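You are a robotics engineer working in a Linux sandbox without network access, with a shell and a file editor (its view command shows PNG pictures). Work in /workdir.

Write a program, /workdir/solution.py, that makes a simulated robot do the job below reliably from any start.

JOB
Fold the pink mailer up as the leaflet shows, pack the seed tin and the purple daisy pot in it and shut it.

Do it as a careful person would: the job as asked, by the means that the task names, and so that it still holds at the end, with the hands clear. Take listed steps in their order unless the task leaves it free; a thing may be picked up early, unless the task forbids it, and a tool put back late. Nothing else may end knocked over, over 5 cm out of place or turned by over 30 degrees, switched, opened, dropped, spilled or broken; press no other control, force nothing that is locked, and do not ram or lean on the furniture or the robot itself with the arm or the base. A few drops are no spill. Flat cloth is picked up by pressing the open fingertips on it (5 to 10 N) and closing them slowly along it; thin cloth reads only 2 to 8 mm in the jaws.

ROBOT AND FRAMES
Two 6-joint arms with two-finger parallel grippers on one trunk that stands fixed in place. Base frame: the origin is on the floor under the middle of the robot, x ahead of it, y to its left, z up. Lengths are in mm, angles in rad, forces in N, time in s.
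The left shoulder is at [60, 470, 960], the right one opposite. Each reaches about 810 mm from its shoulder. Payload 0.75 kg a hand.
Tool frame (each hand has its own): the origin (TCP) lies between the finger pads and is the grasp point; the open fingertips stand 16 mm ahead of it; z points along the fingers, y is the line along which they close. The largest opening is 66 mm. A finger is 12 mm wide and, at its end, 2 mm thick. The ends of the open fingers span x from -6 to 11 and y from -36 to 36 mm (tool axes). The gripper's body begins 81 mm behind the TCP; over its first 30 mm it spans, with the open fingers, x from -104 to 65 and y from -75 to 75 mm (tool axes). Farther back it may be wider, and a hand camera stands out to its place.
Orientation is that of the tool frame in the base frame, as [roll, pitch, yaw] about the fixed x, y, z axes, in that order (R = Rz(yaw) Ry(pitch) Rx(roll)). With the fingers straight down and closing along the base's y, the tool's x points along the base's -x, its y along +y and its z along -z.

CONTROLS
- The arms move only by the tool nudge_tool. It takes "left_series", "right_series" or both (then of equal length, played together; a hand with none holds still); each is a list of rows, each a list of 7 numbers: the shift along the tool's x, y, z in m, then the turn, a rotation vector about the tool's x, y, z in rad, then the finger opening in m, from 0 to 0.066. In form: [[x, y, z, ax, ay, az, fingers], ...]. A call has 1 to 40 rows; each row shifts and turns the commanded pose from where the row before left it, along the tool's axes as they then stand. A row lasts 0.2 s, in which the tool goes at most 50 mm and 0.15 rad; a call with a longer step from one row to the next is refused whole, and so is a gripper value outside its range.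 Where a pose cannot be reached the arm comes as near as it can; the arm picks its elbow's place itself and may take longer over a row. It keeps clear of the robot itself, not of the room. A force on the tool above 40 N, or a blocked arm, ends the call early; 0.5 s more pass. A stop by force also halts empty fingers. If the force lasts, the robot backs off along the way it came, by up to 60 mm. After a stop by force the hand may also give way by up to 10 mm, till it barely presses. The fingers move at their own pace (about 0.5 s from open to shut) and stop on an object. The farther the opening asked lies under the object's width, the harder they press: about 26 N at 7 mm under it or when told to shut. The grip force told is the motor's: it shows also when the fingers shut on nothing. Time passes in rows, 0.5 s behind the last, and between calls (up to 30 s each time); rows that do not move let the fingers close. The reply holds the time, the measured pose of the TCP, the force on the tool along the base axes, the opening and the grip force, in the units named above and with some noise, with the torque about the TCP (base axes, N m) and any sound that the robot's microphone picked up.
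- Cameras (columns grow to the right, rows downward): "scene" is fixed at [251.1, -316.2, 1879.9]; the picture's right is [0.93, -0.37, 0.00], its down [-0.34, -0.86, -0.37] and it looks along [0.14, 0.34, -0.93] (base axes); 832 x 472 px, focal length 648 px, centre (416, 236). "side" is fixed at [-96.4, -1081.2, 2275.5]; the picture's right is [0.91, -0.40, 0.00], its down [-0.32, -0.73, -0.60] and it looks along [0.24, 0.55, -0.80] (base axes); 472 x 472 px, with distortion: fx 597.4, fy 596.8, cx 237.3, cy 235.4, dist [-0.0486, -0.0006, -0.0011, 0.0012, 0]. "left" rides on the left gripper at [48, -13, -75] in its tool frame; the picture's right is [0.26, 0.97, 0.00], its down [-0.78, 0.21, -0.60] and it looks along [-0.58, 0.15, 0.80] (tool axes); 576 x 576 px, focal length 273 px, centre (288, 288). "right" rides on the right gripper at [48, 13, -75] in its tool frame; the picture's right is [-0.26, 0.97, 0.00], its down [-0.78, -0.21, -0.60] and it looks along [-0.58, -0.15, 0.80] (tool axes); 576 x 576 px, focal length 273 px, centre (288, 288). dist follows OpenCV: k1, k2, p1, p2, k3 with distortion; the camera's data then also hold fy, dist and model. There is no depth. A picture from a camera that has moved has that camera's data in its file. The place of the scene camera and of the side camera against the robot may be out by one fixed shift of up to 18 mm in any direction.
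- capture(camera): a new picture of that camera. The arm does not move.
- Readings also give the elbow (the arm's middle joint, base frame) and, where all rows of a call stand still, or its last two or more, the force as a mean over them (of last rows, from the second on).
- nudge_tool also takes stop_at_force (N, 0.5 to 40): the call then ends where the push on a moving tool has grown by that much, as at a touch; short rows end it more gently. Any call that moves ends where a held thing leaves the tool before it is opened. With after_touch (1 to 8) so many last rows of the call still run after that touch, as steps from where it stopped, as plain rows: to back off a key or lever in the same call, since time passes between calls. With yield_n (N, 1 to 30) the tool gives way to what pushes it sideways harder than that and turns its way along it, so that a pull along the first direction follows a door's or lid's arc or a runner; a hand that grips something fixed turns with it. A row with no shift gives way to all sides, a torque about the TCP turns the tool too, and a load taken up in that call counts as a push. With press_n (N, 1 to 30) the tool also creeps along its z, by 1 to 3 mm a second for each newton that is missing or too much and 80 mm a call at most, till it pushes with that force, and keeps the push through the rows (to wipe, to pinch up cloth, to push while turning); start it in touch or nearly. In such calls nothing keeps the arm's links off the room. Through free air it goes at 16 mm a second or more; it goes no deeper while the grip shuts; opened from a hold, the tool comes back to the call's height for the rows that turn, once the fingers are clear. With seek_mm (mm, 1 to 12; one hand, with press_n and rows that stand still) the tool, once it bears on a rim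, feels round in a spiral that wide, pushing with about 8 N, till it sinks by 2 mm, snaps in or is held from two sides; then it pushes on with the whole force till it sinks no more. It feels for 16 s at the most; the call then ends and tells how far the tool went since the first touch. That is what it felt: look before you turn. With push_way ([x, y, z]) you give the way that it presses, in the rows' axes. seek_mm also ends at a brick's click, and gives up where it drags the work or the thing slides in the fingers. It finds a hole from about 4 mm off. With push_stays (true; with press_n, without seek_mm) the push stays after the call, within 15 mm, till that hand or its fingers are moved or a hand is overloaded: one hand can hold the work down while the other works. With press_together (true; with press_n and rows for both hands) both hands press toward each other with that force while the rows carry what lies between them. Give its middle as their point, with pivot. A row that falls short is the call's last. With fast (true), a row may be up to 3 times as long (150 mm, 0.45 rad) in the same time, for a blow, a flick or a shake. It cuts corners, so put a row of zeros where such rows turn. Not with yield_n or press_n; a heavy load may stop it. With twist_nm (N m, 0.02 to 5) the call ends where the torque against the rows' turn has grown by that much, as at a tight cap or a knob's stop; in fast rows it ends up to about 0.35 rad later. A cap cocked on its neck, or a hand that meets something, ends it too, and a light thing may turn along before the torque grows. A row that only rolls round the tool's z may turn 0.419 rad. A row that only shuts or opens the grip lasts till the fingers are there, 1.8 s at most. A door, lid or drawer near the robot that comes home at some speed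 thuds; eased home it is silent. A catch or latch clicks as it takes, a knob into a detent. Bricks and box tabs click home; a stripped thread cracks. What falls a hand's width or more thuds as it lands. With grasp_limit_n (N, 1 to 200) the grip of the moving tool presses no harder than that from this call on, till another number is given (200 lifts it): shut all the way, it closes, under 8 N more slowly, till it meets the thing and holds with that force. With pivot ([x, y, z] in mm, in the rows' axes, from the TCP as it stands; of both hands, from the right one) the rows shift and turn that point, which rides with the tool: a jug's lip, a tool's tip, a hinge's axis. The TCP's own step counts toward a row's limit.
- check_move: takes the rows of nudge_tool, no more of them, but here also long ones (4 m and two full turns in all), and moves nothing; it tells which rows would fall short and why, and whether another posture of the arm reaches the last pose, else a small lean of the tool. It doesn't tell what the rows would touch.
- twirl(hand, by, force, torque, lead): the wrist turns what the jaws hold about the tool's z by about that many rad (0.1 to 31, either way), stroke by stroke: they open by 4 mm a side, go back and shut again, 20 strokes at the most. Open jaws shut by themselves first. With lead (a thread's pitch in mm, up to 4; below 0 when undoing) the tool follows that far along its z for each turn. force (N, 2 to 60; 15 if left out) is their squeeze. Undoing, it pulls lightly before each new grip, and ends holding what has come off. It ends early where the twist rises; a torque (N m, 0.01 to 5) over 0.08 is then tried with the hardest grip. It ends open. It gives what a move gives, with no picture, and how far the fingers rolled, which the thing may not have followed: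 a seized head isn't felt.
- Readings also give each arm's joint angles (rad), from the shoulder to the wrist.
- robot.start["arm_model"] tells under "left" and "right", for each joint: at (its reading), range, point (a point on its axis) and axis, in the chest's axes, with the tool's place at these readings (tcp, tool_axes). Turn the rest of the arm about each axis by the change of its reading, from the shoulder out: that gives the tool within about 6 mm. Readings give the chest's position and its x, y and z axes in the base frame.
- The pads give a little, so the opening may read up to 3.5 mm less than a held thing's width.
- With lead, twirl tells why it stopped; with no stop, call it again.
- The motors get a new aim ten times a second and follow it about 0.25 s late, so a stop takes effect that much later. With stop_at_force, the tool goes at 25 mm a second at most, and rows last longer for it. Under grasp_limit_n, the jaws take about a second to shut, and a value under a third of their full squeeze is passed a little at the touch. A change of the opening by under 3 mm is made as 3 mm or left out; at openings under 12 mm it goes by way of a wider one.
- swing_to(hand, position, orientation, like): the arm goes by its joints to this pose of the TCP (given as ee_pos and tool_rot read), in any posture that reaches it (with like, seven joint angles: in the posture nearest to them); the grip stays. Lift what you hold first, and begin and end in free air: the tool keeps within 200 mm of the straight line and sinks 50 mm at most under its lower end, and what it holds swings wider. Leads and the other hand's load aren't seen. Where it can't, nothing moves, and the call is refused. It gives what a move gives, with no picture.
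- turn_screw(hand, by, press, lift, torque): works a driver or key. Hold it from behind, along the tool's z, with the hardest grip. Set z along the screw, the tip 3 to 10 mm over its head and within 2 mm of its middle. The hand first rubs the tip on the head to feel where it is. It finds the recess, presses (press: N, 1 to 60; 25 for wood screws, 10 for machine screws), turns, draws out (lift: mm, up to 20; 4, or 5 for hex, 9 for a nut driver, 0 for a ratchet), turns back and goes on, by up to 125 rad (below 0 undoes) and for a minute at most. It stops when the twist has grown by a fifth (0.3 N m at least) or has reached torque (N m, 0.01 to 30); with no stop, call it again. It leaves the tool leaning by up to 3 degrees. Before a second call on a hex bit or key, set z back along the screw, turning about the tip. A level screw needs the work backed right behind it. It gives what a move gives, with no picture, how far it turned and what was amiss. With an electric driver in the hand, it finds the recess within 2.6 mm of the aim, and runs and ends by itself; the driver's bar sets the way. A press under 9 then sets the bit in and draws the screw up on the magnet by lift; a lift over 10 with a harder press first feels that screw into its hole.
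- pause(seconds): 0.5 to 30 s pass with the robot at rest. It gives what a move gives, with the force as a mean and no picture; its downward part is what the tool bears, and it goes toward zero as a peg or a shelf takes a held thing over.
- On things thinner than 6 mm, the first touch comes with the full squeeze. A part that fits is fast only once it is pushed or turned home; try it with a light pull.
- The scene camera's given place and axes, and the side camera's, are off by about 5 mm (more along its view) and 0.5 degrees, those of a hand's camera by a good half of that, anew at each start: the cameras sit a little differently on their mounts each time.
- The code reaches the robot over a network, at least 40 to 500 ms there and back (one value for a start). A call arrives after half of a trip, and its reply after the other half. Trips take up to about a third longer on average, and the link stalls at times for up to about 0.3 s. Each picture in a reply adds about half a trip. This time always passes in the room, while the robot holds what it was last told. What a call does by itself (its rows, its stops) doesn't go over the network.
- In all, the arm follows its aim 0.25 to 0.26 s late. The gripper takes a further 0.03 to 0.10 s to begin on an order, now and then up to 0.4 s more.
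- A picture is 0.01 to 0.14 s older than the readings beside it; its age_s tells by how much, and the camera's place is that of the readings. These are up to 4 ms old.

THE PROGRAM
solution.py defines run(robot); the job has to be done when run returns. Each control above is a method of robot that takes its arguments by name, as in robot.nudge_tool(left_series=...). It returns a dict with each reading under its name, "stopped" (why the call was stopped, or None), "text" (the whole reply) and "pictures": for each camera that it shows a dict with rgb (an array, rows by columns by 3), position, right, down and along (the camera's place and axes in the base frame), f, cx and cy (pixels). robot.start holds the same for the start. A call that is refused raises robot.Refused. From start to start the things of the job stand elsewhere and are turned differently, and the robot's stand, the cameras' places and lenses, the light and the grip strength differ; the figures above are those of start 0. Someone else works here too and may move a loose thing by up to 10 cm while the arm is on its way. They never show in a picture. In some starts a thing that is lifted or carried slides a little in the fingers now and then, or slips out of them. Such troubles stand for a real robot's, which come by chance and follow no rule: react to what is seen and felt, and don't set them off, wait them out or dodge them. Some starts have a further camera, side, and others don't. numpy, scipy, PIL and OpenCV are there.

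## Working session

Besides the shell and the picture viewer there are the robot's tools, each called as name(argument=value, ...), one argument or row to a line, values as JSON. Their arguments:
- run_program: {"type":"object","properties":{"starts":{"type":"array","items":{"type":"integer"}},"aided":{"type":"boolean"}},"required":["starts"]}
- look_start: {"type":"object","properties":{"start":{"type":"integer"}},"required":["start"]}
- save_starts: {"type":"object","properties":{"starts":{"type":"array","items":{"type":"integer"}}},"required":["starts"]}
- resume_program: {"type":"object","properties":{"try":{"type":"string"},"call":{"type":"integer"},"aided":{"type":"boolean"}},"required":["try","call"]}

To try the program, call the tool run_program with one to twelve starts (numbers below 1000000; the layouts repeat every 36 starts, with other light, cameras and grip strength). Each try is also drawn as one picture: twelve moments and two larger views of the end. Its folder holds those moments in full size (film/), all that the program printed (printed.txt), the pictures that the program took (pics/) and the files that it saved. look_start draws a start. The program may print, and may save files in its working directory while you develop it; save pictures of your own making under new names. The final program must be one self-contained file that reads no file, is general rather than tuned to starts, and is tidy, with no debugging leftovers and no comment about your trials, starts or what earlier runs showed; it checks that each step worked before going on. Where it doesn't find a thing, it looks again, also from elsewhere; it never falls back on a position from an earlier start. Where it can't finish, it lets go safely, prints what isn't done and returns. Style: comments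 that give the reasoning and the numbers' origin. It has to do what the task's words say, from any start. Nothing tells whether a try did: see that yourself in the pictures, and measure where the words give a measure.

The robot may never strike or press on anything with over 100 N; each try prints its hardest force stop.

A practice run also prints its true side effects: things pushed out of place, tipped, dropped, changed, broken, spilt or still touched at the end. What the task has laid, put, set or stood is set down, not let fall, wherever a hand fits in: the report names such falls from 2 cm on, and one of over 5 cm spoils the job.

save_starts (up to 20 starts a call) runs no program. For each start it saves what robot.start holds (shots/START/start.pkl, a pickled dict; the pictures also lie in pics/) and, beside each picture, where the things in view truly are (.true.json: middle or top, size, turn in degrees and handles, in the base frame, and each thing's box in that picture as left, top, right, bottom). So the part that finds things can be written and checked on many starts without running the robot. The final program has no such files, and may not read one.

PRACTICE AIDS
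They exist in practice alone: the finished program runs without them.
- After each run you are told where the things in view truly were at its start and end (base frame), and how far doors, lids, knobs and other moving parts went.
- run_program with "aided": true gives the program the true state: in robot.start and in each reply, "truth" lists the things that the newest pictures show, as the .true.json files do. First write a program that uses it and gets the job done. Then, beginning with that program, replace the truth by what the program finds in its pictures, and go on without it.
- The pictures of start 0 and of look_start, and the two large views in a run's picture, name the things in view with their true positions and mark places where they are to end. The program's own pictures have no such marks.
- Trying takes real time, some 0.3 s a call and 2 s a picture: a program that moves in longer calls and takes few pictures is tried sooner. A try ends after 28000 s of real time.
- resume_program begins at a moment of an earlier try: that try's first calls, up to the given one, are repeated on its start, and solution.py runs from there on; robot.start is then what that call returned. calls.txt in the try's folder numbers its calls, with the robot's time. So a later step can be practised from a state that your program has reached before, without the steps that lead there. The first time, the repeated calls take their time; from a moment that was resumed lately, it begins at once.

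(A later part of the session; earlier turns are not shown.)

```bash
cd /workdir; cat src/dev.py src/fake.py src/mk.sh src/all.sh; cat dev/viz.py | head -120; ls dev; ls runs | tail -20
```

```text
# ================= development wrapper =================
import pickle, builtins, os, sys, time, traceback, copy
np.set_printoptions(precision=1, suppress=True, linewidth=220)
AIDED_LOOK = True; AIDED_THINGS = True; SAVE = True; RESUME = None; STOP_AFTER = None; CHUNK = 0; BOTH = False
_out = open('out.txt', 'w'); _sum = open('sum.txt', 'w')
def log(*a): builtins.print(*a, file=_out, flush=True)
def print(*a): t = ' '.join(map(str, a)); t = t if 'CRASH' in t else t.split('\n')[0][:150]; log('#', t); builtins.print(t, file=_sum, flush=True)
TN = {'front wall': 'front', 'back wall': 'back', 'lid': 'lid', 'tuck flap': 'tuck'}
for _s in SIDE:
    TN.update({_s + ' outer wall': _s + ' outer', _s + ' wall top': _s + ' top', _s + ' inner wall': _s + ' inner',
               _s + ' front ear': _s + ' front ear', _s + ' back ear': _s + ' back ear', _s + ' lid wing': _s + ' wing'})
def short(k): return ''.join(w[0] for w in k.split()).upper() if ' ' in k else k
class Spy:
    def __init__(s, robot):
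        s.robot = robot; s.start = robot.start; s.Refused = robot.Refused; s.n = 0; s.ang = dict.fromkeys(CREASES, 0.0); s.things = {}; s.trace = []; s.pose = None; s.stale = []; s.job = None; s.what = ''; s.note(robot.start)
    def note(s, r):
        T = r.get('truth')
        if not T: return
        P = {'front wall': (-54, 0), 'back wall': (54, 0), 'left outer wall': (0, 83.4), 'right outer wall': (0, -83.4)}; a = []; b = []; yaw = s.pose[2] if s.pose is not None else 0
        for t in T:
            k = t['name'].replace('pink mailer ', ''); s.things[k] = t
            if k in TN: s.ang[TN[k]] = t['now']
            if k == 'pink mailer': a.append((0, 0)); b.append(t['centre'][:2]); yaw = t['yaw'] + 90
            if k in P: a.append(P[k]); b.append(t['pivot'][:2])
        if a:
            a = np.array(a, float); b = np.array(b); da = a - a.mean(0); db = b - b.mean(0)
            ang = np.arctan2((da[:, 0] * db[:, 1] - da[:, 1] * db[:, 0]).sum(), (da * db).sum()) if len(a) > 2 else np.radians(yaw)
            s.pose = vec(*(b.mean(0) - yawed(ang)[:2, :2] @ a.mean(0)), np.degrees(ang))
        seen = {TN[t['name'][12:]]: t for t in T if t['name'][12:] in TN}; s.stale = [k for k in s.ang if k not in seen]
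        for wall, kids in (('back', ('lid', 'left back ear', 'right back ear')), ('front', ('left front ear', 'right front ear')), ('left outer', ('left top',)), ('right outer', ('right top',))):
            for k in kids:
                if wall in s.stale and k in seen and s.pose is not None:
                    Rb = yawed(np.radians(s.pose[2])); X = Rb.T @ (vec(*seen[k]['pivot']) - vec(*s.pose[:2], 741.4))
                    out = np.cross(vec(0, 0, 1), vec(*PANELS[wall][2], 0)); a = np.degrees(np.arctan2(X[2], (X - vec(*PANELS[wall][1], 0)) @ out))
                    if 'ear' in k:
                        ax = Rb.T @ vec(*seen[k]['axis']); ax = ax * np.sign(ax[2] if abs(ax[2]) > .1 else (ax @ out) * (X - vec(*PANELS[wall][1], 0)) @ out); a = np.degrees(np.arctan2(ax[2], ax @ out))
                    s.ang[wall] = a; s.stale.remove(wall)
    def state(s): return None if s.pose is None else vec(*s.pose, *s.ang.values())
    def __getattr__(s, name):
        def f(**k):
            r = getattr(s.robot, name)(**k); s.n += 1; s.note(r)
            for l in r.get('text', '').split('\n'):
                if any(w in l for w in ('short', 'sound', 'heard', 'left the tool', 'stopped')): print('   >>', s.n, l[:160])
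            return r
        return f
    def show(s, tag, hands):
        A = s.job.arms; o = f'{s.n} {tag}'
        for h in [h for h in SIDE if h in hands or (BOTH and s.job.holding[h])]:
            a = A.arm[h]; o += f" |{h[0]} {np.round(A.tip(h)).astype(int)} e{np.round(A.miss(h)).astype(int)} F{np.round(A.axes.T @ a.force).astype(int)}" + (f' w{a.opening:.1f}' if .5 < a.opening < 65 else '')
        box = None
        if s.pose is not None:
            box = (vec(*s.pose[:2], 741.4), s.pose[2], s.things.get('pink mailer', {}).get('tilt', 0)); d = A.axes.T @ (box[0] - A.origin); y = box[1] - s.job.eyes.state()[2]
            if max(abs(d[:2]).max(), abs(y) * 1.5, box[2]) > 1.5: o += f' box({d[0]:.0f},{d[1]:.0f},{y:.0f},t{box[2]})'
        ang = s.ang if s.pose is not None else s.job.angles
        if not hasattr(s.job, 'shown'): s.job.shown = dict.fromkeys(CREASES, 0)
        ch = {k: round(v) for k, v in ang.items() if abs(v - s.job.shown[k]) >= 1.5}; s.job.shown.update(ch)
        log(re.sub(r'\[ +', '[', re.sub(' +', ' ', o)), *[f'{short(k)}={v}' for k, v in ch.items()])
        s.trace.append(dict(n=s.n, tag=tag, ang=dict(ang), box=box, frame=(A.axes, A.origin), hands={h: (*A.pose(h), A.arm[h].opening) for h in SIDE}, q={h: A.arm[h].aim for h in SIDE}))
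S = None
_play = Arms.play
def play(self, tracks, free=False, rest=0, **k):
    f = sys._getframe(1); names = []
    while f and f.f_code.co_name != 'until': names.append(f.f_code.co_name); f = f.f_back
    tag = '.'.join([n for n in names if n not in ('move', '<lambda>', 'play')][:2][::-1])
    n = len(next(iter(tracks.values())))
    try:
        if CHUNK and not free and n > CHUNK:
            for i in range(0, n, CHUNK):
                r = _play(self, {h: t[i:i + CHUNK] for h, t in tracks.items()}, free, rest * (i + CHUNK >= n), **k)
                if i + CHUNK < n: S.show(tag + '~', tracks)
            return r
        return _play(self, tracks, free, rest, **k)
    finally:
        for h in tracks:
            if abs(tracks[h][-1][0] - self.arm[h].offset - self.arm[h].q).max() > .15: print('   BRANCH', S.n, tag, tracks[h][-1][0] - self.arm[h].offset, self.arm[h].q)
        if not (tag.endswith('settle') or tag.startswith('stand_by')): S.show(tag, tracks)
Arms.play = play
_shoot = Eyes.shoot
def shoot(self, camera):
    p = _shoot(self, camera); S.shots[camera] = p; return p
Eyes.shoot = shoot
def dump(kind, eyes, views, **more):
    if SAVE:
        pics = {c: dict(f=S.shots[c]['f'], cx=S.shots[c]['cx'], cy=S.shots[c]['cy'], png=cv2.imencode('.png', np.asarray(S.shots[c]['rgb']))[1], axes=v[0], place=v[1], slack=v[2]) for c, v in views.items()}
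        pickle.dump(dict(kind=kind, what=S.what, n=S.n, pics=pics, truth=S.state(), stale=S.stale, things={k: S.things[k] for k in THINGS if k in S.things},
                         hands={h: (*a.pose(), a.opening, a.q + a.offset) for h, a in eyes.arms.arm.items()}, **more), open(f'look{S.n:04d}.pkl', 'wb'))
_sight = Eyes.sight
def sight(self, hand):
    ok = _sight(self, hand); S.views = {}
    if ok: v = self.sightings[-1][4]; dump('sight', self, {hand: (v.axes, v.place, v.slack)}, after=self.state(), sighting=self.sightings[-1][:4])
    log(S.n, 'SIGHT', hand, ok, self.state()[:3], np.degrees(self.arms.arm[hand].offset)); return ok
Eyes.sight = sight
_view = Eyes.view
def view(self, camera):
    v = _view(self, camera); S.views[camera] = (v.axes, v.place, v.slack); return v
Eyes.view = view
_look = getattr(Eyes, 'look', None)
def look(self, hands, unsure, moved):
    before = self.state(); S.views = {}; t0 = time.process_time()
    try:
        if AIDED_LOOK:
            for c in ['scene', *SIDE]: self.view(c)
            t = S.state()
            if t is not None: self.believe(t)
        else: _look(self, hands, unsure, moved)
    finally:
        dump('look', self, S.views, before=before, after=self.state(), free=hands, unsure=unsure, moved=moved)
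        t, e = S.state(), self.state()
        o = f'{S.n} LOOK {e[:3]} ' + ' '.join(f'{short(k)}={self.angles[k]:.0f}' for k in (unsure if len(unsure) < 8 else CREASES))
        if t is not None and not AIDED_LOOK:
            o += f' | err {(e - t)[:3]} ' + ' '.join(f'{short(k)}{d:+.0f}' + '?' * (k in S.stale) for k, d in zip(CREASES, (e - t)[3:]) if abs(d) > 2.5) + f' {time.process_time() - t0:.1f}s'
        log(o)
Eyes.look = look
_thing = getattr(Eyes, 'find_thing', None)
def find_thing(self, name, near, hands, *a):
    S.views = {}; p = None
    try:
        if AIDED_THINGS:
            for c in ['scene', *hands]: self.view(c)
            p = vec(*S.things[name]['centre'][:2]) if S.pose is not None or near is None else near
        else: p = _thing(self, name, near, hands, *a)
    finally:
        dump('thing', self, S.views, name=name, near=near, after=self.state()); log(S.n, 'THING', name, p, S.things.get(name, {}).get('centre'))
    return p
Eyes.find_thing = find_thing
def run(robot):
    global S
    S = Spy(robot); S.shots = {}; S.views = {}; job = S.job = Job(S); skip = None
    if RESUME:
        d = pickle.load(open('/workdir/runs/' + RESUME + '.pkl', 'rb')); S.n = d['n']; skip = d['what']
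        for h in SIDE: job.arms.arm[h].__dict__.update(d['arm'][h])
        job.arms.reframe(*d['frame']); job.angles.update(d['eyes'].pop('angles')); job.eyes.__dict__.update(d['eyes']); job.holding.update(d['holding']); job.things.update(d['things']); job.done.update(d['done'])
        S.ang.update({k: d['ang'][k] for k in S.stale}); S.things = {**d['sthings'], **S.things}
    try:
        for i, part in enumerate(job.plan()):
            if skip:
                if part[0] == skip: skip = None
                continue
            S.what = part[0]; log('--', part[0]); t0 = time.process_time(); job.until(*part)
            t = S.state() if S.state() is not None else job.eyes.state()
            print(f'c{S.n}', part[0], *([np.round(t[:3]).astype(int)] + [f'{short(k)}={a:.0f}' for k, a in zip(CREASES, t[3:]) if abs(a - getattr(job, 'told', {}).get(k, 0)) > 3])); job.told = dict(zip(CREASES, t[3:]))
            if part[0] == 'find the mailer' and hasattr(job.eyes, 'views'):
                print('   cal', *[np.degrees(a.offset) for a in job.arms.arm.values()], len(job.eyes.sightings), 'err', (job.eyes.state() - t)[:3])
                if SAVE: pickle.dump(dict(bare=job.eyes.bare), open('map.pkl', 'wb'))
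            pickle.dump(dict(n=S.n, what=part[0], arm={h: a.__dict__ for h, a in job.arms.arm.items()}, frame=(job.arms.origin, job.arms.axes), holding=job.holding, things=job.things, done=job.done, ang=S.ang, sthings=S.things,
                             eyes={k: v for k, v in job.eyes.__dict__.items() if k not in ('robot', 'arms', 'views', 'overview', 'sightings')}), open(f'c{S.n}.pkl', 'wb'))
            if part[0] == STOP_AFTER: break
        else: print('ALL DONE')
    except Unfinished as what:
        print('NOT DONE', what)
    except Exception:
        print('CRASH', traceback.format_exc()[-900:])
    pickle.dump(S.trace, open('trace.pkl', 'wb'))
"""dry run: checks reach and paths only"""
import pickle,sys,os,json,glob
D='/workdir/tmp/dry'+os.environ.get('D',''); os.makedirs(D,exist_ok=True); os.chdir(D); exec(open('/workdir/solution.py').read())
SAVE=False; RESUME=None; AIDED_LOOK=AIDED_THINGS=True; N=int(sys.argv[1])
class Fake:
    class Refused(Exception): pass
    def __init__(s,n):
        s.start=pickle.load(open(f'/workdir/shots/{n}/start.pkl','rb')); s.start['truth']=[t for f in glob.glob(f'/workdir/shots/{n}/pics/*.true.json') for t in json.load(open(f))['things'] if 'mailer' not in t['name']]
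        s.r=dict(s.start); del s.r['truth']; s.r['text']=''; s.r['stopped']=None; s.n=0; s.rows=0
    def put(s,h,w):
        a=S.job.arms.arm[h]; q=a.aim-a.offset; p,R=forward(h,q); f=sys._getframe(); names=[]
        while f: names.append(f.f_code.co_name); f=f.f_back
        if w<1: w=2. if 'pinch' in names else 5. if 'squeeze' in names else 9. if 'fold_side' in names else w
        if w==20 and ('park' in names or 'pack' in names): w=49. if 'tin' in S.what else 40.
        s.r.update({h+'_ee_pos':p,h+'_tool_rot':Rotation.from_matrix(R).as_euler('xyz'),h+'_joint angles':np.insert(q,2,0),h+'_width':w})
    def swing_to(s,**k): return dict(s.r)
    def nudge_tool(s,**k):
        s.n+=1; s.rows+=max(len(k.get(h+'_series',[])) for h in SIDE)
        for h in SIDE:
            for r in k.get(h+'_series',[]): assert np.linalg.norm(r[:3])<=.05 and np.linalg.norm(r[3:6])<=.15 and 0<=r[6]<=.0660001,r
            if h+'_series' in k: s.put(h,r[6]*1000)
        return dict(s.r)
    def capture(s,camera): return dict(s.r,pictures=s.start['pictures'])
    def pause(s,**k): return dict(s.r)
Eyes.view=lambda s,c:None; Eyes.sight=lambda s,h:log('sight',h)
def find_blank(s):
    c0,a=pickle.load(open('/workdir/tmp/poses.pkl','rb'))[N]; s.believe(np.r_[c0,np.degrees(a),np.zeros(len(CREASES))]); return True
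Eyes.find_blank=find_blank
def finish(s): s.bare=pickle.load(open('/workdir/tmp/rooms.pkl','rb'))[N]
Eyes.finish_survey=finish
_row=Arm.command_for
def row(s,q,*a):
    if abs(q-s.aim).max()>.3: print('JUMP',s.hand,S.n,s.aim,q)
    return _row(s,q,*a)
Arm.command_for=row; Arm.learn=lambda *a:None
V={'__name__':'v'}; exec(open('/workdir/dev/viz.py').read(),V); _play2=Arms.play
SW=[]
def play2(s,tracks,free=False,*a,**k):
    hit={}
    for h,t in tracks.items():
        Q=np.array([q for q,_,_ in t]); tr=sys._getframe(1).f_code.co_name=='travel'; Q=Q[-1:] if tr else Q; m=np.minimum(Q-JOINT_RANGE[:,0],JOINT_RANGE[:,1]-Q).min(0)
        if os.environ.get('LIM') and (abs(Q[:,4]).min()<.3 or m.min()<.12): print('LIM',S.n+1,sys._getframe(2).f_code.co_name,h,'q5 %.2f'%abs(Q[:,4]).min(),'j%d %.2f'%(m.argmin()+1,m.min()))
    if RIGHT in tracks and not any(w in S.what for w in ('find','aside','pack')):
        for q,w,_ in tracks[RIGHT]: SW.append((S.what,free,*forward(RIGHT,q),w))
    for h in (tracks if len(sys.argv)>2 else ()):
        for q,w,_ in tracks[h][::2]:
            hands={o:(*s.aim(o),s.arm[o].width) for o in SIDE}; hands[h]=(*s.from_base(*forward(h,q)),w)
            for c in V['contacts'](dict(ang=S.job.angles,hands=hands,frame=(s.axes,s.origin)),1):
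                n,d=c.rsplit(' ',1)
                if (free and n[0]==h[0] and 'floor' not in n) or '-r.' in n or 'platform' in n or 'table' in n: hit[n]=min(hit.get(n,99),int(d))
    hit={k:v for k,v in hit.items() if v<8}
    if hit: print('PATH',S.n+1,hit)
    return _play2(s,tracks,free,*a,**k)
Arms.play=play2
_slide=Job.slide
def slide(s):
    if not hasattr(s,'at'): s.at=f'{s.things[TIN]} {s.things[POT]} {np.linalg.norm(s.things[TIN]-s.things[POT]):.0f}'
    _slide(s)
Job.slide=slide
if os.environ.get('OFF'):
    OFF=vec(*eval(os.environ['OFF'])); _sl=Job.slide
    def slide2(s):
        _sl(s); st=s.eyes.state(); st[:3]+=OFF; s.eyes.believe(st); s.done.add(tuple(s.place))
    Job.slide=slide2; Job.put_in_place=lambda s,k:s.place is None or tuple(s.place) in s.done or s.slide()
f=Fake(N); run(f); builtins.print(N,'dry',f.n,round(f.rows*.2+f.n*.7),[l.strip()[:170] for l in open('sum.txt') if not l.startswith('c') and not l.startswith('PATH')][:4],getattr(S.job,'at',''))
if os.environ.get('SWEEP'):
    pickle.dump(SW,open('/workdir/tmp/sweep.pkl','wb'))
# sh src/mk.sh 'python settings'  -> dev solution ; sh src/mk.sh final -> clean solution
cd /workdir; cat src/1_kin.py src/2_model.py src/3_arm.py src/4_see.py src/5_job.py > solution.py
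if [ "$1" != final ]; then cat src/dev.py >> solution.py; [ -f src/exp.py ] && cat src/exp.py >> solution.py; printf '%s\n' "$1" >> solution.py; fi
python3 -m py_compile solution.py
export OMP_NUM_THREADS=1 OPENBLAS_NUM_THREADS=1; cd /workdir
(for n in $(seq 0 2 35); do D=a python3 src/fake.py $n $1; grep PATH tmp/drya/sum.txt; done > tmp/d0.txt 2>&1 &  for n in $(seq 1 2 35); do D=b python3 src/fake.py $n $1;  grep PATH tmp/dryb/sum.txt; done > tmp/d1.txt 2>&1; wait); cat tmp/d0.txt tmp/d1.txt | sed 's/.JUMP[^,]*]\x27//' | cut -c1-200
"""viz.py trace.pkl out.png idx...   draws states and lists contacts"""
import sys, pickle
exec(open('/workdir/dev/a_kin.py').read()); rv=turn
exec(open('/workdir/dev/a_model.py').read())
from scipy.spatial import ConvexHull
def boxpts(x,y,z): return np.array([[a,b,c] for a in x for b in y for c in z],float)
def hand_parts(h,w):
    P={}
    for s in(1,-1):
        st=[(16,-1.5,6.5,2),(0,-7,11,8.5),(-20,-17,18,18.5),(-50,-30,29,29),(-70,-30,29,29)]
        pts=np.array([[x,s*(w/2+y),z] for z,x0,x1,t in st for x in(x0,x1) for y in(0,t)],float)
        P['tip%+d'%s]=pts[:8]; P['fing%+d'%s]=pts[4:]
    P['rail']=boxpts((-22,22),(-76,76),(-95,-70)); P['body']=boxpts((-32,32),(-42,42),(-210,-95))
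    P['cam']=boxpts((22,58),(-13*SIDE[h]-11,-13*SIDE[h]+11),(-95,-70)); P['d405']=boxpts((-125,-32),(-23,23),(-130,-88))
    return P
def panel_pts(step=3):
    S={}
    for n,(_,_,_,poly) in PANELS.items():
        a=np.array(poly,'f4'); g=np.mgrid[a[:,0].min():a[:,0].max():step,a[:,1].min():a[:,1].max():step].reshape(2,-1).T
        g=[p for p in g if cv2.pointPolygonTest(a,(float(p[0]),float(p[1])),False)>=0]
        for p,q in zip(a,np.roll(a,-1,0)): g+=list(np.linspace(p,q,int(np.linalg.norm(q-p)/1.5)+2))
        S[n]=np.c_[np.array(g),np.zeros(len(g))]
    return S
PP=panel_pts()
def placed(st):
    Rb,tb=np.eye(3),vec(0,0,0)
    if st.get('box'):
        ax,o=st['frame']; Rb=ax.T@yawed(np.radians(st['box'][1])); tb=ax.T@(st['box'][0]-o); tb[2]=0
    return {n:(Rb@Q,Rb@t+tb) for n,(Q,t) in panel_poses(st['ang']).items()}
def contacts(st,within=3):
    out=[]; poses=placed(st); H={}
    for h,(p,R,w) in st['hands'].items():
        for k,pts in hand_parts(h,w).items():
            X=pts@R.T+p; eq=ConvexHull(X).equations; H[h,k]=(X,eq)
            if X[:,2].min()<within and not k.startswith('tip'): out.append(f'{h[0]}.{k}-table {X[:,2].min():.0f}')
            ax,o=st['frame']; B=X@ax.T+o; d=np.maximum(B[:,0]-160,B[:,2]-830).min()
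            if d<40: out.append(f'{h[0]}.{k}-platform {d-(25 if B[np.maximum(B[:,0]-160,B[:,2]-830).argmin(),2]<825 else 5):.0f}')
            for n,(Q,t) in poses.items():
                Y=PP[n]@Q.T+t; d=(Y@eq[:,:3].T+eq[:,3]).max(1); i=d.argmin()
                if d[i]-1.4<within: out.append(f'{h[0]}.{k}-{n} {d[i]-1.4:.0f}')
    for (h,k),(X,eq) in H.items():
        for (h2,k2),(X2,eq2) in H.items():
            if h=='left' and h2=='right':
                d=max((X2@eq[:,:3].T+eq[:,3]).min(0).max(),(X@eq2[:,:3].T+eq2[:,3]).min(0).max())
                if d<15: out.append(f'l.{k}-r.{k2} {d:.0f}')
    return out
def draw(st,az,el,size=330,scale=.75,centre=(0,0,80)):
    V=pointing(az,el); V=np.column_stack([-V[:,1],V[:,0],V[:,2]]); im=np.full((size,size,3),255,np.uint8); Z=np.full((size,size),1e9); yy,xx=np.mgrid[:size,:size]
    def face(X,col,edge=True):
        Y=(X-centre)@V*scale; Y[:,:2]+=size/2; n=np.cross(Y[1]-Y[0],Y[2]-Y[0]); n/=np.linalg.norm(n)+1e-9
        m=np.zeros((size,size),np.uint8); P=np.round(Y[:,:2]*8).astype('i4'); cv2.fillPoly(m,[P],1,shift=3)
        if edge: cv2.polylines(m,[P],True,2,shift=3)
        i=np.nonzero(m); d=np.clip(Y[0,2]-((xx[i]-Y[0,0])*n[0]+(yy[i]-Y[0,1])*n[1])/(n[2] if abs(n[2])>1e-3 else 1e-3),Y[:,2].min(),Y[:,2].max())
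        k=d<Z[i]; i=(i[0][k],i[1][k]); Z[i]=d[k]; im[i]=np.where((m[i]==2)[:,None],60,np.array(col)*(.55+.45*abs(n@unit((.3,.5,.8)))))
    for n,(Q,t) in placed(st).items(): face(np.c_[PANELS[n][3],np.zeros(len(PANELS[n][3]))]@Q.T+t,(120,200,255) if 'ear' in n else (200,180,255))
    for h,(p,R,w) in st['hands'].items():
        for k,pts in hand_parts(h,w).items():
            X=pts@R.T+p
            for s in ConvexHull(X).simplices: face(X[s],(230,150,90) if h=='left' else (110,200,110),False)
    cv2.putText(im,f"{st.get('n','')} {st['tag']}",(2,12),0,.45,(0,0,0),1); return im
if __name__=='__main__':
    T=pickle.load(open(sys.argv[1],'rb')); a=sys.argv[2:]
    idx=[i for i,s in enumerate(T) if not a or str(s['n']) in a]
    for i in idx: print(T[i]['n'],T[i]['tag'],*contacts(T[i]),sep='; ')
    if a: cv2.imwrite('/workdir/tmp/a.png',np.vstack([np.hstack([draw(T[i],*v) for i in idx]) for v in((0,10),(-90,10),(0,89))]))
a_kin.py
a_model.py
b_arm.py
bot1.py
bot2.py
c_steps.py
card0.py
chk.sh
e1.py
e10.py
e11.py
e12.py
e13.py
e14.py
e15.py
e16.py
e17.py
e18.py
e19.py
e2.py
e20.py
e21.py
e22.py
e23.py
e24.py
e25.py
e26.py
e27.py
e28.py
e29.py
e3.py
e30.py
e31.py
e32.py
e33.py
e34.py
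e35.py
e4.py
e5.py
e6.py
e7.py
e8.py
e9.py
end.py
fake.py
kin0.py
last.sh
lib0.py
lib1.py
mk.sh
mont.py
qs.py
srch.py
viz.py
z_dev.py
061_start21
062_start21
063_start16
063_start21
063_start7
064_start21
065_start21
066_start12
066_start33
066_start7
067_start12
068_start14
068_start18
068_start33
068_start7
069_start7
070_start14
070_start18
070_start33
070_start7
```

```bash
cd /workdir; for s in 7 18 33 14; do echo == $s; cut -c1-170 runs/070_start$s/sum.txt | head -60; done
```

```text
== 7
c33 find the mailer [384  85  22]
   cal [ 0.4 -0.1  0.4 -1.3  0.1  0. ] [-0.8 -0.1 -0.2  2.   2.2 -2.7] 12 err [-3.7  0.9 -0.2]
c36 find the seed tin [384  85  22]
c39 find the purple daisy pot [384  85  22]
c39 move the purple daisy pot aside [384  85  22]
c61 move the seed tin aside [384  85  22]
c100 prise up a lid wing [327  26   3] LW=32
c145 raise the back wall [313  31  -1] back=33 LW=28
c189 bend the front wall [388  22   1] front=25 LW=23
c214 fold the back wall [377  25  -4] back=85 LBE=-10 LW=10 RBE=-10
c247 fold the front wall [389  22  -1] front=77 LFE=-5 RFE=-5
c280 fold the left back ear [390  20  -2] back=79 LBE=94
c301 fold the left front ear [391  19  -2] LFE=101
c331 fold the right back ear [391  20  -2] back=74 RBE=92
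c352 fold the right front ear [392  20  -2] RFE=101
c376 lean the lid back [395  21   0] front=90 back=78 lid=-4 LW=0
trying again to fold the left side wall: the left arm cannot reach [404.1 168.1 849. ]
trying again to fold the left side wall: the left arm cannot reach [409.3 167.6 848.8]
trying again to fold the left side wall: the left arm cannot reach [393.7 171.5 848.4]
NOT DONE fold the left side wall
== 18
c28 find the mailer [236   3  -8]
   cal [-0.1 -0.5  0.3  1.   0.1 -0.6] [-1.4 -0.3  0.1  3.3  1.6  2.8] 10 err [-1.4  0.1 -0.4]
c31 find the seed tin [236   3  -8]
c34 find the purple daisy pot [236   3  -8]
c57 move the purple daisy pot aside [236   3  -8]
c80 move the seed tin aside [236   3  -8]
c118 prise up a lid wing [314  28  -2] LW=29
c142 raise the back wall [314  28  -1] back=36 LW=25
c184 bend the front wall [389  23  -1] front=26 LW=22
c208 fold the back wall [365  24  -7] back=83 LBE=-6 LW=8 RBE=-6
c251 fold the front wall [392  22  -1] front=77
c284 fold the left back ear [392  22  -2] back=78 LBE=93
c305 fold the left front ear [393  22  -2] front=71 LFE=92
c340 fold the right back ear [393  22  -2] RBE=92
c359 fold the right front ear [394  22  -2] RFE=101
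c383 lean the lid back [392  23   0] front=89 back=80 lid=-7 LW=-0
   >> 403 stopped in row 11 (left hand): the force on the tool passed its limit at 42 N (the readings are from after the stop); the commanded pose is 
trying again to fold the left side wall: stopped in row 11 (left hand): the force on the tool passed its limit at 42 N (the readings are from after th
trying again to fold the left side wall: the left arm cannot reach [402.6 181.5 838. ]
trying again to fold the left side wall: the left arm cannot reach [402.6 179.7 838.4]
trying again to fold the left side wall: the left arm cannot reach [402.7 178.6 838.5]
NOT DONE fold the left side wall
== 33
c34 find the mailer [398 203   1]
   cal [ 0.7 -0.1  0.2 -1.2 -1.3 -0.1] [-0.7  0.   0.1  0.5  0.5 -3.2] 12 err [ 3.2 -2.4 -0.2]
c37 find the seed tin [398 203   1]
c40 find the purple daisy pot [398 203   1]
c63 move the seed tin aside [398 203   1]
c86 move the purple daisy pot aside [398 203   1]
c144 prise up a lid wing [316  29   1] LW=30
c167 raise the back wall [316  29   1] back=36 LW=25
c208 bend the front wall [388  22   0] front=26 LW=22
c232 fold the back wall [375  23  -3] back=85 LBE=-10 LW=9 RBE=-10
c269 fold the front wall [390  20  -1] front=77 LFE=-4 RFE=-4
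c301 fold the left back ear [390  20  -1] back=81 LBE=101
c319 fold the left front ear [390  20  -1] front=73 LFE=93
c354 fold the right back ear [390  19  -1] RBE=94
c375 fold the right front ear [391  20  -1] front=69 RFE=93
c399 lean the lid back [387  22   1] front=89 back=82 lid=-6 LW=1
   >> 411 stopped in row 9 (left hand): the held thing left the tool; the commanded pose is now the measured one
   >> 414 stopped in row 1 (left hand): the held thing left the tool; the commanded pose is now the measured one
   >> 415 stopped (left hand): the held thing left the tool; the commanded pose is now the measured one
   >> 416 stopped (left hand): the held thing left the tool; the commanded pose is now the measured one
   >> 417 stopped in row 1 (left hand): the held thing left the tool; the commanded pose is now the measured one
   >> 418 stopped (left hand): the held thing left the tool; the commanded pose is now the measured one
   >> 419 stopped (left hand): the held thing left the tool; the commanded pose is now the measured one
   >> 423 heard: click, click
c429 fold the left side wall [388  20   0] back=88 LO=90 LT=80 LI=99 LFE=90 LBE=90
   >> 445 right hand out of reach, approached as far as the arm can: row 20 (row 20: the arm can't take that pose from this posture; short by 15.0 mm 
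   BRANCH 445 fold_side.travel [ 0.3  0.5  2.2  1.8  0.8 -2.6] [ 0.4  0.2  2.1 -0.5 -0.  -0.3]
trying again to fold the right side wall: an arm fell short of its pose
   >> 479 heard: click, click
c486 fold the right side wall [386  25   2] RO=90 RT=81 RI=98 RBE=90
c517 pack the seed tin [387  26   2]
c542 pack the purple daisy pot [387  26   2]
c561 bend the tuck flap [386  25   2] lid=-4 tuck=67 RT=95 RI=85
c577 fold the left lid wing [386  25   2] LW=92
c610 fold the right lid wing [385  23   2] RW=101
c623 shut the lid [385  23   2] lid=91 tuck=88
ALL DONE
== 14
c32 find the mailer [328  94 -36]
   cal [-1.9  0.6 -0.1  1.4  2.3 -1.5] [ 0.  -0.1  0.5  1.8 -3.7 -3.8] 12 err [3.  4.  1.2]
c35 find the seed tin [328  94 -36]
c38 find the purple daisy pot [328  94 -36]
c61 move the purple daisy pot aside [328  94 -36]
c83 move the seed tin aside [328  94 -36]
c125 prise up a lid wing [315  33  -5] LW=36
c170 raise the back wall [314  31   1] back=36 LW=26
c212 bend the front wall [384  23  -1] front=27 LW=21
c238 fold the back wall [369  27  -7] back=85 LBE=-9 LW=9 RBE=-9
c280 fold the front wall [390  20   1] front=74
c311 fold the left back ear [390  20   1] back=77 LBE=94
c332 fold the left front ear [390  20   1] front=70 LFE=101
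c376 fold the right back ear [389  20   0] RBE=100
c397 fold the right front ear [390  20   0] RFE=101
c421 lean the lid back [385  19   0] front=90 lid=-8 LW=-0 RFE=96
   >> 435 stopped in row 9 (left hand): the held thing left the tool; the commanded pose is now the measured one
c457 fold the left side wall [388  16  -3] LO=90 LT=79 LI=100 LFE=90 LBE=89
   >> 491 heard: click, click
c498 fold the right side wall [385  11  -5] back=88 RO=90 RT=80 RI=99 RFE=90 RBE=90
c536 pack the seed tin [376   7  -4]
c573 pack the purple daisy pot [385  11   1]
c632 bend the tuck flap [388  13  -2] lid=-0 tuck=66
c776 fold the left lid wing [390   9  -2] LW=92
   >> 786 heard: click, click
c805 fold the right lid wing [388  12  -3] LT=94 LI=86 RW=94
c818 shut the lid [387  11  -3] lid=84 tuck=95 RW=91
ALL DONE
```

```bash
cd /workdir; awk '/-- fold the left back ear/,/-- fold the right side wall/' runs/070_start7/out.txt | cut -c1-170 | head -150
```

```text
-- fold the left back ear
248 look.release |r [-13 -140 36] e[-2 2 1] F[4 4 -5]
252 LOOK [388.8  21.8  -1. ] 
253 bear_down.travel |r [-22 -19 90] e[-2 3 0] F[-4 -9 1] w45.8
254 press.bear_down |r [-9 -20 13] e[-1 2 2] F[-5 -7 3] w45.8
257 press.bear_down |r [-8 -22 3] e[0 0 -2] F[1 3 18] w45.8
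260 LOOK [388.8  21.8  -1. ] 
261 fold_ear.travel |l [85 143 28] e[1 1 1] F[-6 1 2]
262 fold_ear |l [84 118 13] e[0 1 1] F[-6 2 4]
266 fold_ear |l [17 63 17] e[0 1 0] F[-4 5 2] back=79 LBE=122
267 fold_ear |l [36 121 15] e[0 1 0] F[-4 1 3] LBE=61
268 fold_ear.back_off |l [44 160 52] e[3 0 -1] F[5 -2 -4]
269 squeeze.travel |l [45 137 49] e[0 1 1] F[-4 1 3] w35.0
270 fold_ear.squeeze |l [42 104 32] e[-2 -1 0] F[-4 2 2] w35.0
273 fold_ear.squeeze |l [51 67 31] e[7 7 -1] F[-7 6 4] w15.1 back=71 LBE=146
274 fold_ear.squeeze |l [59 66 32] e[7 6 0] F[-6 8 7] w4.1 box(1,-2,-1,t0) back=80 LBE=172
275 fold_ear.squeeze |l [37 106 33] e[4 2 -1] F[5 -1 -5] w33.8 box(1,-2,-1,t0) LBE=94
276 squeeze.back_off |l [55 151 56] e[3 2 -1] F[6 -2 -6] w33.8 box(1,-2,-1,t0)
280 LOOK [390.   20.   -2.1] LBE=94 back=79
# c280 fold the left back ear [390  20  -2] back=79 LBE=94
-- fold the left front ear
281 fold_ear.travel |l [-80 145 26] e[1 0 -1] F[1 0 3]
282 fold_ear |l [-81 121 11] e[0 1 -1] F[-2 2 2]
286 fold_ear |l [-9 67 24] e[10 5 3] F[-2 2 3] front=74 LFE=98
287 fold_ear |l [-34 121 17] e[3 2 0] F[3 -2 -6] front=72 LFE=27
288 fold_ear.back_off |l [-41 160 54] e[2 0 -2] F[3 -2 -6] front=70 LFE=36
289 squeeze.travel |l [-49 136 50] e[2 0 1] F[1 0 2] w35.0
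290 fold_ear.squeeze |l [-47 106 34] e[1 1 1] F[-3 2 2] w35.0 LFE=48
294 fold_ear.squeeze |l [-46 63 32] e[2 3 -2] F[-4 5 2] w14.4 front=86 LFE=155
295 fold_ear.squeeze |l [-55 61 30] e[1 2 -2] F[-5 8 5] w7.0 front=88 LFE=172
296 fold_ear.squeeze |l [-35 105 35] e[2 0 -1] F[3 -2 -6] w34.1 front=75 LFE=101
297 squeeze.back_off |l [-58 149 55] e[1 0 -1] F[2 -1 -5] w34.1
301 LOOK [390.8  19.4  -2.5] LFE=101 front=75
# c301 fold the left front ear [391  19  -2] LFE=101
-- fold the right back ear
302 look.release |r [-21 -20 90] e[0 0 0] F[0 0 -4] w45.8
306 LOOK [390.5  19.2  -2. ] 
307 bear_down.travel |l [-18 19 93] e[2 -3 3] F[-4 7 0] w46.1
308 press.bear_down |l [-8 24 13] e[0 2 2] F[-4 6 2] w46.1
311 press.bear_down |l [-8 22 3] e[0 0 -2] F[0 0 19] w45.8
314 LOOK [390.8  19.2  -2.3] 
315 fold_ear.travel |r [86 -144 30] e[2 -2 3] F[-6 -2 3]
316 fold_ear |r [84 -117 14] e[-1 1 2] F[-6 -4 3]
318 fold_ear |r [18 -63 19] e[-1 -1 -2] F[-4 -5 6] RBE=122
319 fold_ear |r [38 -120 16] e[1 0 -1] F[-5 -4 3] RBE=61
320 fold_ear.back_off |r [44 -160 55] e[2 0 0] F[5 2 -5]
321 squeeze.travel |r [50 -136 47] e[0 0 -2] F[-5 -2 4] w35.0
322 fold_ear.squeeze |r [46 -105 33] e[-2 -1 0] F[-5 -3 4] w35.0
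324 fold_ear.squeeze |r [51 -62 33] e[4 -3 0] F[-6 -5 4] w15.6 back=67 RBE=152
325 fold_ear.squeeze |r [59 -61 32] e[4 -2 0] F[-5 -7 6] w4.6 back=75 RBE=172
326 fold_ear.squeeze |r [39 -104 36] e[3 1 1] F[5 3 -6] w34.3 RBE=92
327 squeeze.back_off |r [61 -149 56] e[3 1 0] F[7 3 -8] w34.3
331 LOOK [391.   19.6  -1.9] RBE=92 back=74
# c331 fold the right back ear [391  20  -2] back=74 RBE=92
-- fold the right front ear
332 fold_ear.travel |r [-82 -145 25] e[0 0 -2] F[1 2 3]
333 fold_ear |r [-80 -119 12] e[1 2 0] F[-2 -3 3]
337 fold_ear |r [-16 -64 24] e[4 -2 1] F[-4 -4 4] RFE=41
338 fold_ear |r [-36 -121 19] e[2 -1 1] F[4 4 -6] RFE=28
339 fold_ear.back_off |r [-44 -160 56] e[-1 0 1] F[3 3 -5] RFE=31
340 squeeze.travel |r [-53 -137 50] e[1 -1 1] F[2 1 4] w35.0
341 fold_ear.squeeze |r [-49 -105 35] e[0 -1 1] F[-3 -4 4] w35.0 RFE=44
345 fold_ear.squeeze |r [-48 -63 31] e[1 -3 -3] F[-5 -7 3] w15.4 front=84 RFE=152
346 fold_ear.squeeze |r [-58 -61 28] e[-1 -2 -4] F[-7 -10 6] w6.7 front=86 RFE=172
347 fold_ear.squeeze |r [-37 -104 38] e[1 0 1] F[2 2 -6] w33.8 front=74 RFE=101
348 squeeze.back_off |r [-59 -147 54] e[2 2 -1] F[3 2 -7] w33.8
352 LOOK [391.8  20.2  -1.7] RFE=101 front=74
# c352 fold the right front ear [392  20  -2] RFE=101
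-- lean the lid back
353 look.release |l [-20 21 87] e[1 0 -3] F[0 -1 -4] w46.1
357 LOOK [391.7  20.   -1.7] front=74
359 hold_front.travel |r [-64 -55 90] e[2 -1 -1] F[-5 -7 0] w49.9
360 lean_lid.hold_front |r [-65 -38 44] e[1 -2 0] F[-3 -5 2] w49.9
361 lean_lid.hold_front |r [-54 -37 46] e[1 -1 -1] F[-5 -7 2] w7.7 box(12,0,1,t0) front=78
362 hold_front.pinch |r [-53 -36 46] e[2 0 0] F[-1 -1 1] w1.9 box(6,-0,-0,t0) front=90
363 lean_lid.hold_front |r [-53 -36 46] e[2 0 -1] F[-1 -1 12] w1.9 box(6,-1,1,t0)
366 LOOK [397.9  19.1  -1.2] front=89
367 grip.travel |l [79 152 130] e[3 1 -1] F[-1 0 2] w45.1
368 lean_lid.grip |l [78 98 108] e[-2 -2 -2] F[-4 3 3] w45.1
369 grip.pinch |l [78 98 108] e[-1 -2 -2] F[-5 1 2] w1.9
370 lean_lid |l [71 102 111] e[2 2 0] F[8 -2 -6] w1.9 box(-3,2,1,t1) back=78 lid=-4 LW=-4
371 lean_lid.back_off |l [70 101 111] e[1 1 0] F[6 -1 -4] w44.9 box(-3,2,1,t0) LW=0
372 lean_lid.back_off |l [78 150 130] e[1 0 0] F[7 -2 -5] w44.9 box(-3,1,2,t0)
376 LOOK [395.2  20.6   0.4] back=78 lid=-4 LW=0
# c376 lean the lid back [395  21   0] front=90 back=78 lid=-4 LW=0
-- fold the left side wall
377 fold_side.travel |l [11 240 37] e[-1 0 2] F[-3 0 3]
378 fold_side |l [9 234 8] e[-3 2 -1] F[-3 1 3]
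382 fold_side |r [-58 -44 54] e[2 -1 -1] F[5 7 -4] w1.9 box(2,-4,-1,t8) RO=6
383 fold_side |l [15 196 25] e[3 3 -1] F[3 1 -6] box(4,-6,-2,t8) LO=5 LT=2 LI=2
384 fold_side |l [13 180 50] e[1 2 -1] F[0 2 -4] |r [-59 -36 45] e[1 -2 -1] F[-3 -5 15] w1.9 box(1,-4,-3,t0) LO=27 LT=9 LI=8 RO=1
387 LOOK [396.2  17.   -2.3] LO=27 LT=9 LI=8
388 fold_side |l [12 90 84] e[0 0 -2] F[-4 3 2] LO=88 LT=5 LI=4
389 fold_side |l [22 56 67] e[10 2 5] F[-4 6 5] w42.5 LO=91 LT=69 LI=31 LBE=97
390 fold_side |l [15 43 23] e[3 -1 4] F[-2 4 6] w40.3 LT=64 LI=82 LBE=95
391 fold_side |l [13 76 20] e[1 0 -2] F[7 -8 -2] w9.1 LT=62 LI=116 LFE=90 LBE=90
392 fold_side |l [13 82 20] e[1 1 -1] F[5 -5 0] w8.6 back=80 LT=60 LI=120
393 fold_side |l [9 83 10] e[-3 2 -6] F[2 -4 16] w9.1 box(-1,2,1,t0)
394 fold_side |l [9 83 9] e[0 0 1] F[-2 1 10] w8.6 box(-1,2,1,t0) LI=118
395 fold_side |l [9 83 9] e[0 0 1] F[-2 1 10] w8.6 box(-1,2,1,t0)
396 fold_side |l [10 82 8] e[0 -1 7] F[-1 2 35] w8.4 box(-1,2,1,t0) LT=63
397 fold_side |l [11 82 10] e[1 0 4] F[-4 5 -5] w8.4 LI=116
398 fold_side |l [11 79 12] e[2 -3 6] F[-1 1 -2] w24.5 LT=57 LI=112
399 fold_side.back_off |l [1 81 105] e[2 -1 -1] F[0 -1 -4] w24.2 LO=52 LT=35 LI=71
403 LOOK [396.2  18.4  -1.7] LO=52 LT=35 LI=71 back=80
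# trying again to fold the left side wall: the left arm cannot reach [404.1 168.1 849. ]
404 release.back_off |r [-62 -37 38] e[-2 -3 -8] F[-2 -2 -2] w40.1 front=78 RFE=98
405 release.back_off |r [-59 -61 106] e[0 0 0] F[4 7 -3] w40.1
410 LOOK [396.3  18.3  -1.7] front=78 back=80 lid=-4 tuck=0 LO=51 LT=35 LI=71 LFE=90 LBE=89 LW=0 RO=0 RT=1 RI=0 RFE=98 RBE=92 RW=0
412 hold_front.travel |r [-62 -54 91] e[2 0 -1] F[-4 -6 1] w49.9
413 fold_side.hold_front |r [-63 -36 45] e[0 0 0] F[-4 -5 3] w49.9
414 fold_side.hold_front |r [-55 -36 46] e[0 0 0] F[-6 -6 2] w7.9 box(11,0,1,t0)
415 hold_front.pinch |r [-53 -36 47] e[1 0 0] F[-5 -6 1] w1.9 box(5,-1,0,t0) front=90 back=78
416 fold_side.hold_front |r [-53 -36 47] e[1 0 0] F[1 2 14] w1.9 box(5,-1,0,t0)
419 LOOK [401.4  17.6  -1.7] front=90
# trying again to fold the left side wall: the left arm cannot reach [409.3 167.6 848.8]
420 release.back_off |r [-61 -41 37] e[-1 -5 -10] F[0 0 -2] w39.8 front=78 RFE=84
421 release.back_off |r [-58 -62 108] e[1 0 2] F[5 7 -4] w39.8
426 LOOK [401.3  17.3  -1.7] front=78 back=78 lid=-5 tuck=0 LO=51 LT=35 LI=71 LFE=90 LBE=89 LW=0 RO=0 RT=1 RI=0 RFE=84 RBE=92 RW=0
428 hold_front.travel |r [-63 -55 92] e[0 0 0] F[-3 -6 2] w49.9
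429 put_in_place.hold_front |r [-63 -37 45] e[0 -1 0] F[-4 -7 2] w49.9
430 put_in_place.hold_front |r [-54 -37 46] e[1 -1 0] F[-5 -7 2] w7.9 box(11,1,2,t0)
431 hold_front.pinch |r [-53 -36 47] e[1 0 0] F[-6 -7 3] w1.9 box(5,-0,1,t0) front=90
432 put_in_place.hold_front |r [-53 -34 47] e[2 2 1] F[5 7 -2] w1.9 box(6,2,0,t0)
433 put_in_place.hold_front |r [-55 -36 46] e[-1 0 0] F[3 6 6] w1.9 box(3,1,1,t0)
436 LOOK [394.   20.8   1.4] front=89
# trying again to fold the left side wall: the left arm cannot reach [393.7 171.5 848.4]
# NOT DONE fold the left side wall
```

```bash
cd /workdir; for s in 7 14; do awk '/-- fold the back wall/,/-- fold the left back ear/' runs/070_start$s/out.txt | grep -v LOOK | cut -c1-170 | head -70; done
```

```text
-- fold the back wall
190 bear_down.travel |r [-10 -140 36] e[0 2 1] F[-4 -2 3]
191 press.bear_down |r [-11 -141 13] e[-1 1 2] F[-4 -3 4]
194 press.bear_down |r [-9 -142 4] e[1 0 -1] F[1 1 29] RO=0
198 grip.travel |l [171 151 114] e[-1 1 -1] F[-10 3 3] w43.7
199 overfold_back.grip |l [158 106 83] e[1 -1 -1] F[-9 4 3] w43.7
200 grip.pinch |l [159 105 82] e[2 -2 -1] F[-3 1 2] w1.9
201 overfold_back |l [-21 108 112] e[-1 -2 3] F[-5 7 16] w1.9 back=126 lid=-2 LW=-2 RT=2
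202 overfold_back.release |r [-10 -141 36] e[0 1 1] F[6 2 -6] box(3,-1,-1,t0) back=130 lid=-7
203 overfold_back.travel |r [51 -53 62] e[0 2 0] F[-9 -6 2] box(3,-1,-1,t0) back=132
204 overfold_back |r [27 -59 37] e[0 -4 -6] F[10 7 -4] box(3,-1,-1,t0)
205 overfold_back |l [-49 108 82] e[3 -2 4] F[0 3 9] w1.9 |r [21 -60 30] e[10 -5 3] F[5 0 18] box(4,-2,-2,t0) back=142 lid=2 LBE=-10 LW=0 RBE=-10
206 overfold_back.back_off |l [-52 110 76] e[0 0 -1] F[1 0 2] w30.0 box(4,-2,-2,t0) back=144 lid=0 LBE=-17 LW=10 RBE=-17
207 overfold_back.back_off |l [-73 152 100] e[1 -3 1] F[3 -2 -5] w30.0 box(4,-2,-2,t0) back=146 RBE=-20
208 overfold_back |r [18 -60 25] e[10 -5 5] F[7 3 23] box(4,-2,-2,t0) back=148 RBE=-27
209 overfold_back |r [85 -80 70] e[3 0 4] F[-1 -1 -3] box(-11,2,-5,t0) back=85 RBE=-10
# c214 fold the back wall [377  25  -4] back=85 LBE=-10 LW=10 RBE=-10
-- fold the front wall
215 bear_down.travel |l [-10 137 35] e[0 -1 0] F[0 0 3] LBE=-10
216 slide.bear_down |l [-11 136 11] e[-1 -2 0] F[-3 2 3]
218 slide.bear_down |l [-9 138 4] e[1 0 -1] F[-2 0 16]
219 bear_down.travel |r [-10 -139 33] e[0 -1 -2] F[1 0 2]
220 slide.bear_down |r [-10 -138 12] e[0 0 1] F[-3 -5 4]
221 slide.bear_down |r [-10 -137 4] e[0 1 -1] F[-3 -3 14]
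222 put_in_place.slide |l [-5 136 3] e[1 2 -2] F[-6 5 15] |r [13 -141 4] e[-2 1 -1] F[-11 -3 17] box(12,-2,3,t0)
223 put_in_place.slide |l [-6 136 4] e[-1 0 -1] F[4 -5 4] |r [13 -140 5] e[0 0 0] F[5 6 2] box(12,-2,3,t0)
224 slide.release |l [-5 136 36] e[0 1 1] F[3 -2 -5] box(12,-2,3,t0)
225 slide.release |r [12 -139 36] e[-2 2 1] F[4 5 -5] box(12,-2,3,t0)
231 bear_down.travel |r [-8 -142 37] e[2 0 2] F[0 0 3]
232 press.bear_down |r [-11 -143 12] e[-1 -1 1] F[-3 -3 2]
234 press.bear_down |r [-9 -141 4] e[1 1 -1] F[-2 -1 29]
238 overfold_front.travel |l [-123 -62 62] e[0 0 0] F[-4 10 0]
239 overfold_front |l [-123 -62 11] e[0 0 -1] F[1 -1 2]
240 overfold_front |l [-93 -62 36] e[-5 0 -4] F[-9 10 1] front=52
241 overfold_front |l [-23 -65 33] e[-6 -3 -1] F[0 -5 10] w31.4 front=138 LFE=-2 RFE=-3
242 overfold_front |l [-19 -65 29] e[-9 -3 6] F[-7 9 24] w28.1 front=145 LFE=-15 RFE=-15
243 overfold_front |l [-78 -62 93] e[2 0 -2] F[2 -2 -3] front=77 LFE=-5 RFE=-5
# c247 fold the front wall [389  22  -1] front=77 LFE=-5 RFE=-5
-- fold the left back ear
-- fold the back wall
213 bear_down.travel |r [-12 -141 38] e[-2 1 3] F[-3 -3 2]
214 press.bear_down |r [-14 -141 10] e[-4 1 -1] F[-3 -2 4]
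217 press.bear_down |r [-11 -142 3] e[-1 0 -2] F[-1 1 31]
222 grip.travel |l [172 153 112] e[-1 2 -2] F[-12 3 2] w43.8
223 overfold_back.grip |l [155 108 83] e[-2 1 -2] F[0 0 2] w43.8
224 grip.pinch |l [156 109 80] e[0 2 -5] F[-10 4 2] w1.9 back=36 lid=-2
225 overfold_back |l [-21 109 108] e[-1 -1 -1] F[0 -3 8] w1.9 box(-3,1,1,t2) back=124 LO=2 LBE=-2 LW=-6 RO=-7 RT=5
226 overfold_back.release |r [-9 -142 34] e[2 0 -1] F[4 3 -6] box(-7,4,-2,t0) back=127 lid=-4 LW=-3 RO=0 RT=1
227 overfold_back.travel |r [53 -54 66] e[2 1 3] F[-7 -6 2] box(-7,4,-2,t0)
228 overfold_back |r [24 -58 40] e[-2 -3 -4] F[9 5 -5] box(-7,4,-2,t0)
229 overfold_back |l [-50 111 81] e[2 1 3] F[0 0 8] w1.9 |r [16 -58 31] e[5 -3 4] F[4 1 17] box(-7,4,-3,t0) back=142 lid=1 LO=0 LBE=-8 LW=-1 RBE=-8
230 overfold_back.back_off |l [-51 112 77] e[0 2 -1] F[2 -2 2] w30.1 box(-7,4,-3,t0) back=144 LBE=-15 LW=9 RBE=-15
231 overfold_back.back_off |l [-73 154 101] e[1 -1 2] F[2 -2 -6] w30.1 box(-7,4,-3,t0) RBE=-19
232 overfold_back |r [13 -58 26] e[5 -3 6] F[3 1 22] box(-7,4,-3,t0) back=148 RBE=-24
233 overfold_back |r [83 -80 67] e[1 0 1] F[1 1 -4] box(-16,4,-6,t0) back=84 RBE=-9
# c238 fold the back wall [369  27  -7] back=85 LBE=-9 LW=9 RBE=-9
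-- fold the front wall
239 bear_down.travel |l [-11 138 34] e[-1 0 -1] F[1 2 3] LBE=-9
240 slide.bear_down |l [-9 137 12] e[1 -1 1] F[-2 2 3]
244 slide.bear_down |l [-10 139 1] e[0 1 -4] F[0 0 10]
245 bear_down.travel |r [-11 -140 33] e[-1 -2 -2] F[-3 -3 3]
246 slide.bear_down |r [-11 -141 11] e[-1 -3 0] F[-1 -3 3]
250 slide.bear_down |r [-11 -139 3] e[-1 -1 -2] F[-4 -6 16]
251 put_in_place.slide |l [-7 135 2] e[-2 4 -3] F[-3 4 8] |r [30 -142 3] e[0 0 -2] F[-10 -1 15] box(20,-3,8,t0) back=82
252 put_in_place.slide |l [-6 134 2] e[-1 2 -3] F[-3 5 7] |r [33 -143 2] e[3 -1 -3] F[-7 2 17] box(21,-3,8,t0)
253 put_in_place.slide |l [-6 132 2] e[-1 1 -3] F[-2 4 6] |r [33 -145 3] e[4 -2 -2] F[-3 6 16] box(21,-5,8,t0)
254 put_in_place.slide |l [-7 132 2] e[-2 1 -3] F[-1 2 6] |r [33 -146 3] e[3 -3 -2] F[-1 7 17] box(22,-5,8,t0)
255 put_in_place.slide |l [-11 134 2] e[-4 2 -3] F[5 -3 0] |r [33 -146 3] e[0 0 -2] F[-4 -6 17] box(21,-6,8,t0)
256 slide.release |l [-9 132 36] e[-2 0 1] F[5 -3 -5] box(21,-5,8,t0)
257 slide.release |r [35 -146 34] e[2 -1 -1] F[4 3 -5] box(21,-5,8,t0)
263 bear_down.travel |r [-11 -143 34] e[-1 -1 -1] F[-4 -3 4]
264 press.bear_down |r [-11 -143 10] e[-1 -1 -1] F[-4 -2 3]
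266 press.bear_down |r [-9 -141 3] e[1 1 -2] F[0 -1 32]
270 overfold_front.travel |l [-122 -61 65] e[-1 1 0] F[-4 7 0]
271 overfold_front |l [-123 -61 14] e[-2 1 -1] F[1 0 2]
273 overfold_front |l [-88 -62 35] e[-3 0 -6] F[-5 8 1] front=50
274 overfold_front |l [-24 -64 29] e[-7 -2 -5] F[-2 -1 6] w31.7 front=132
275 overfold_front |l [-19 -64 24] e[-10 -2 1] F[-4 2 20] w28.2 front=142 LFE=-8 RFE=-9
276 overfold_front |l [-78 -65 99] e[2 -3 4] F[1 -1 -3] front=74 LFE=-1 RFE=-1
# c280 fold the front wall [390  20   1] front=74
-- fold the left back ear
```

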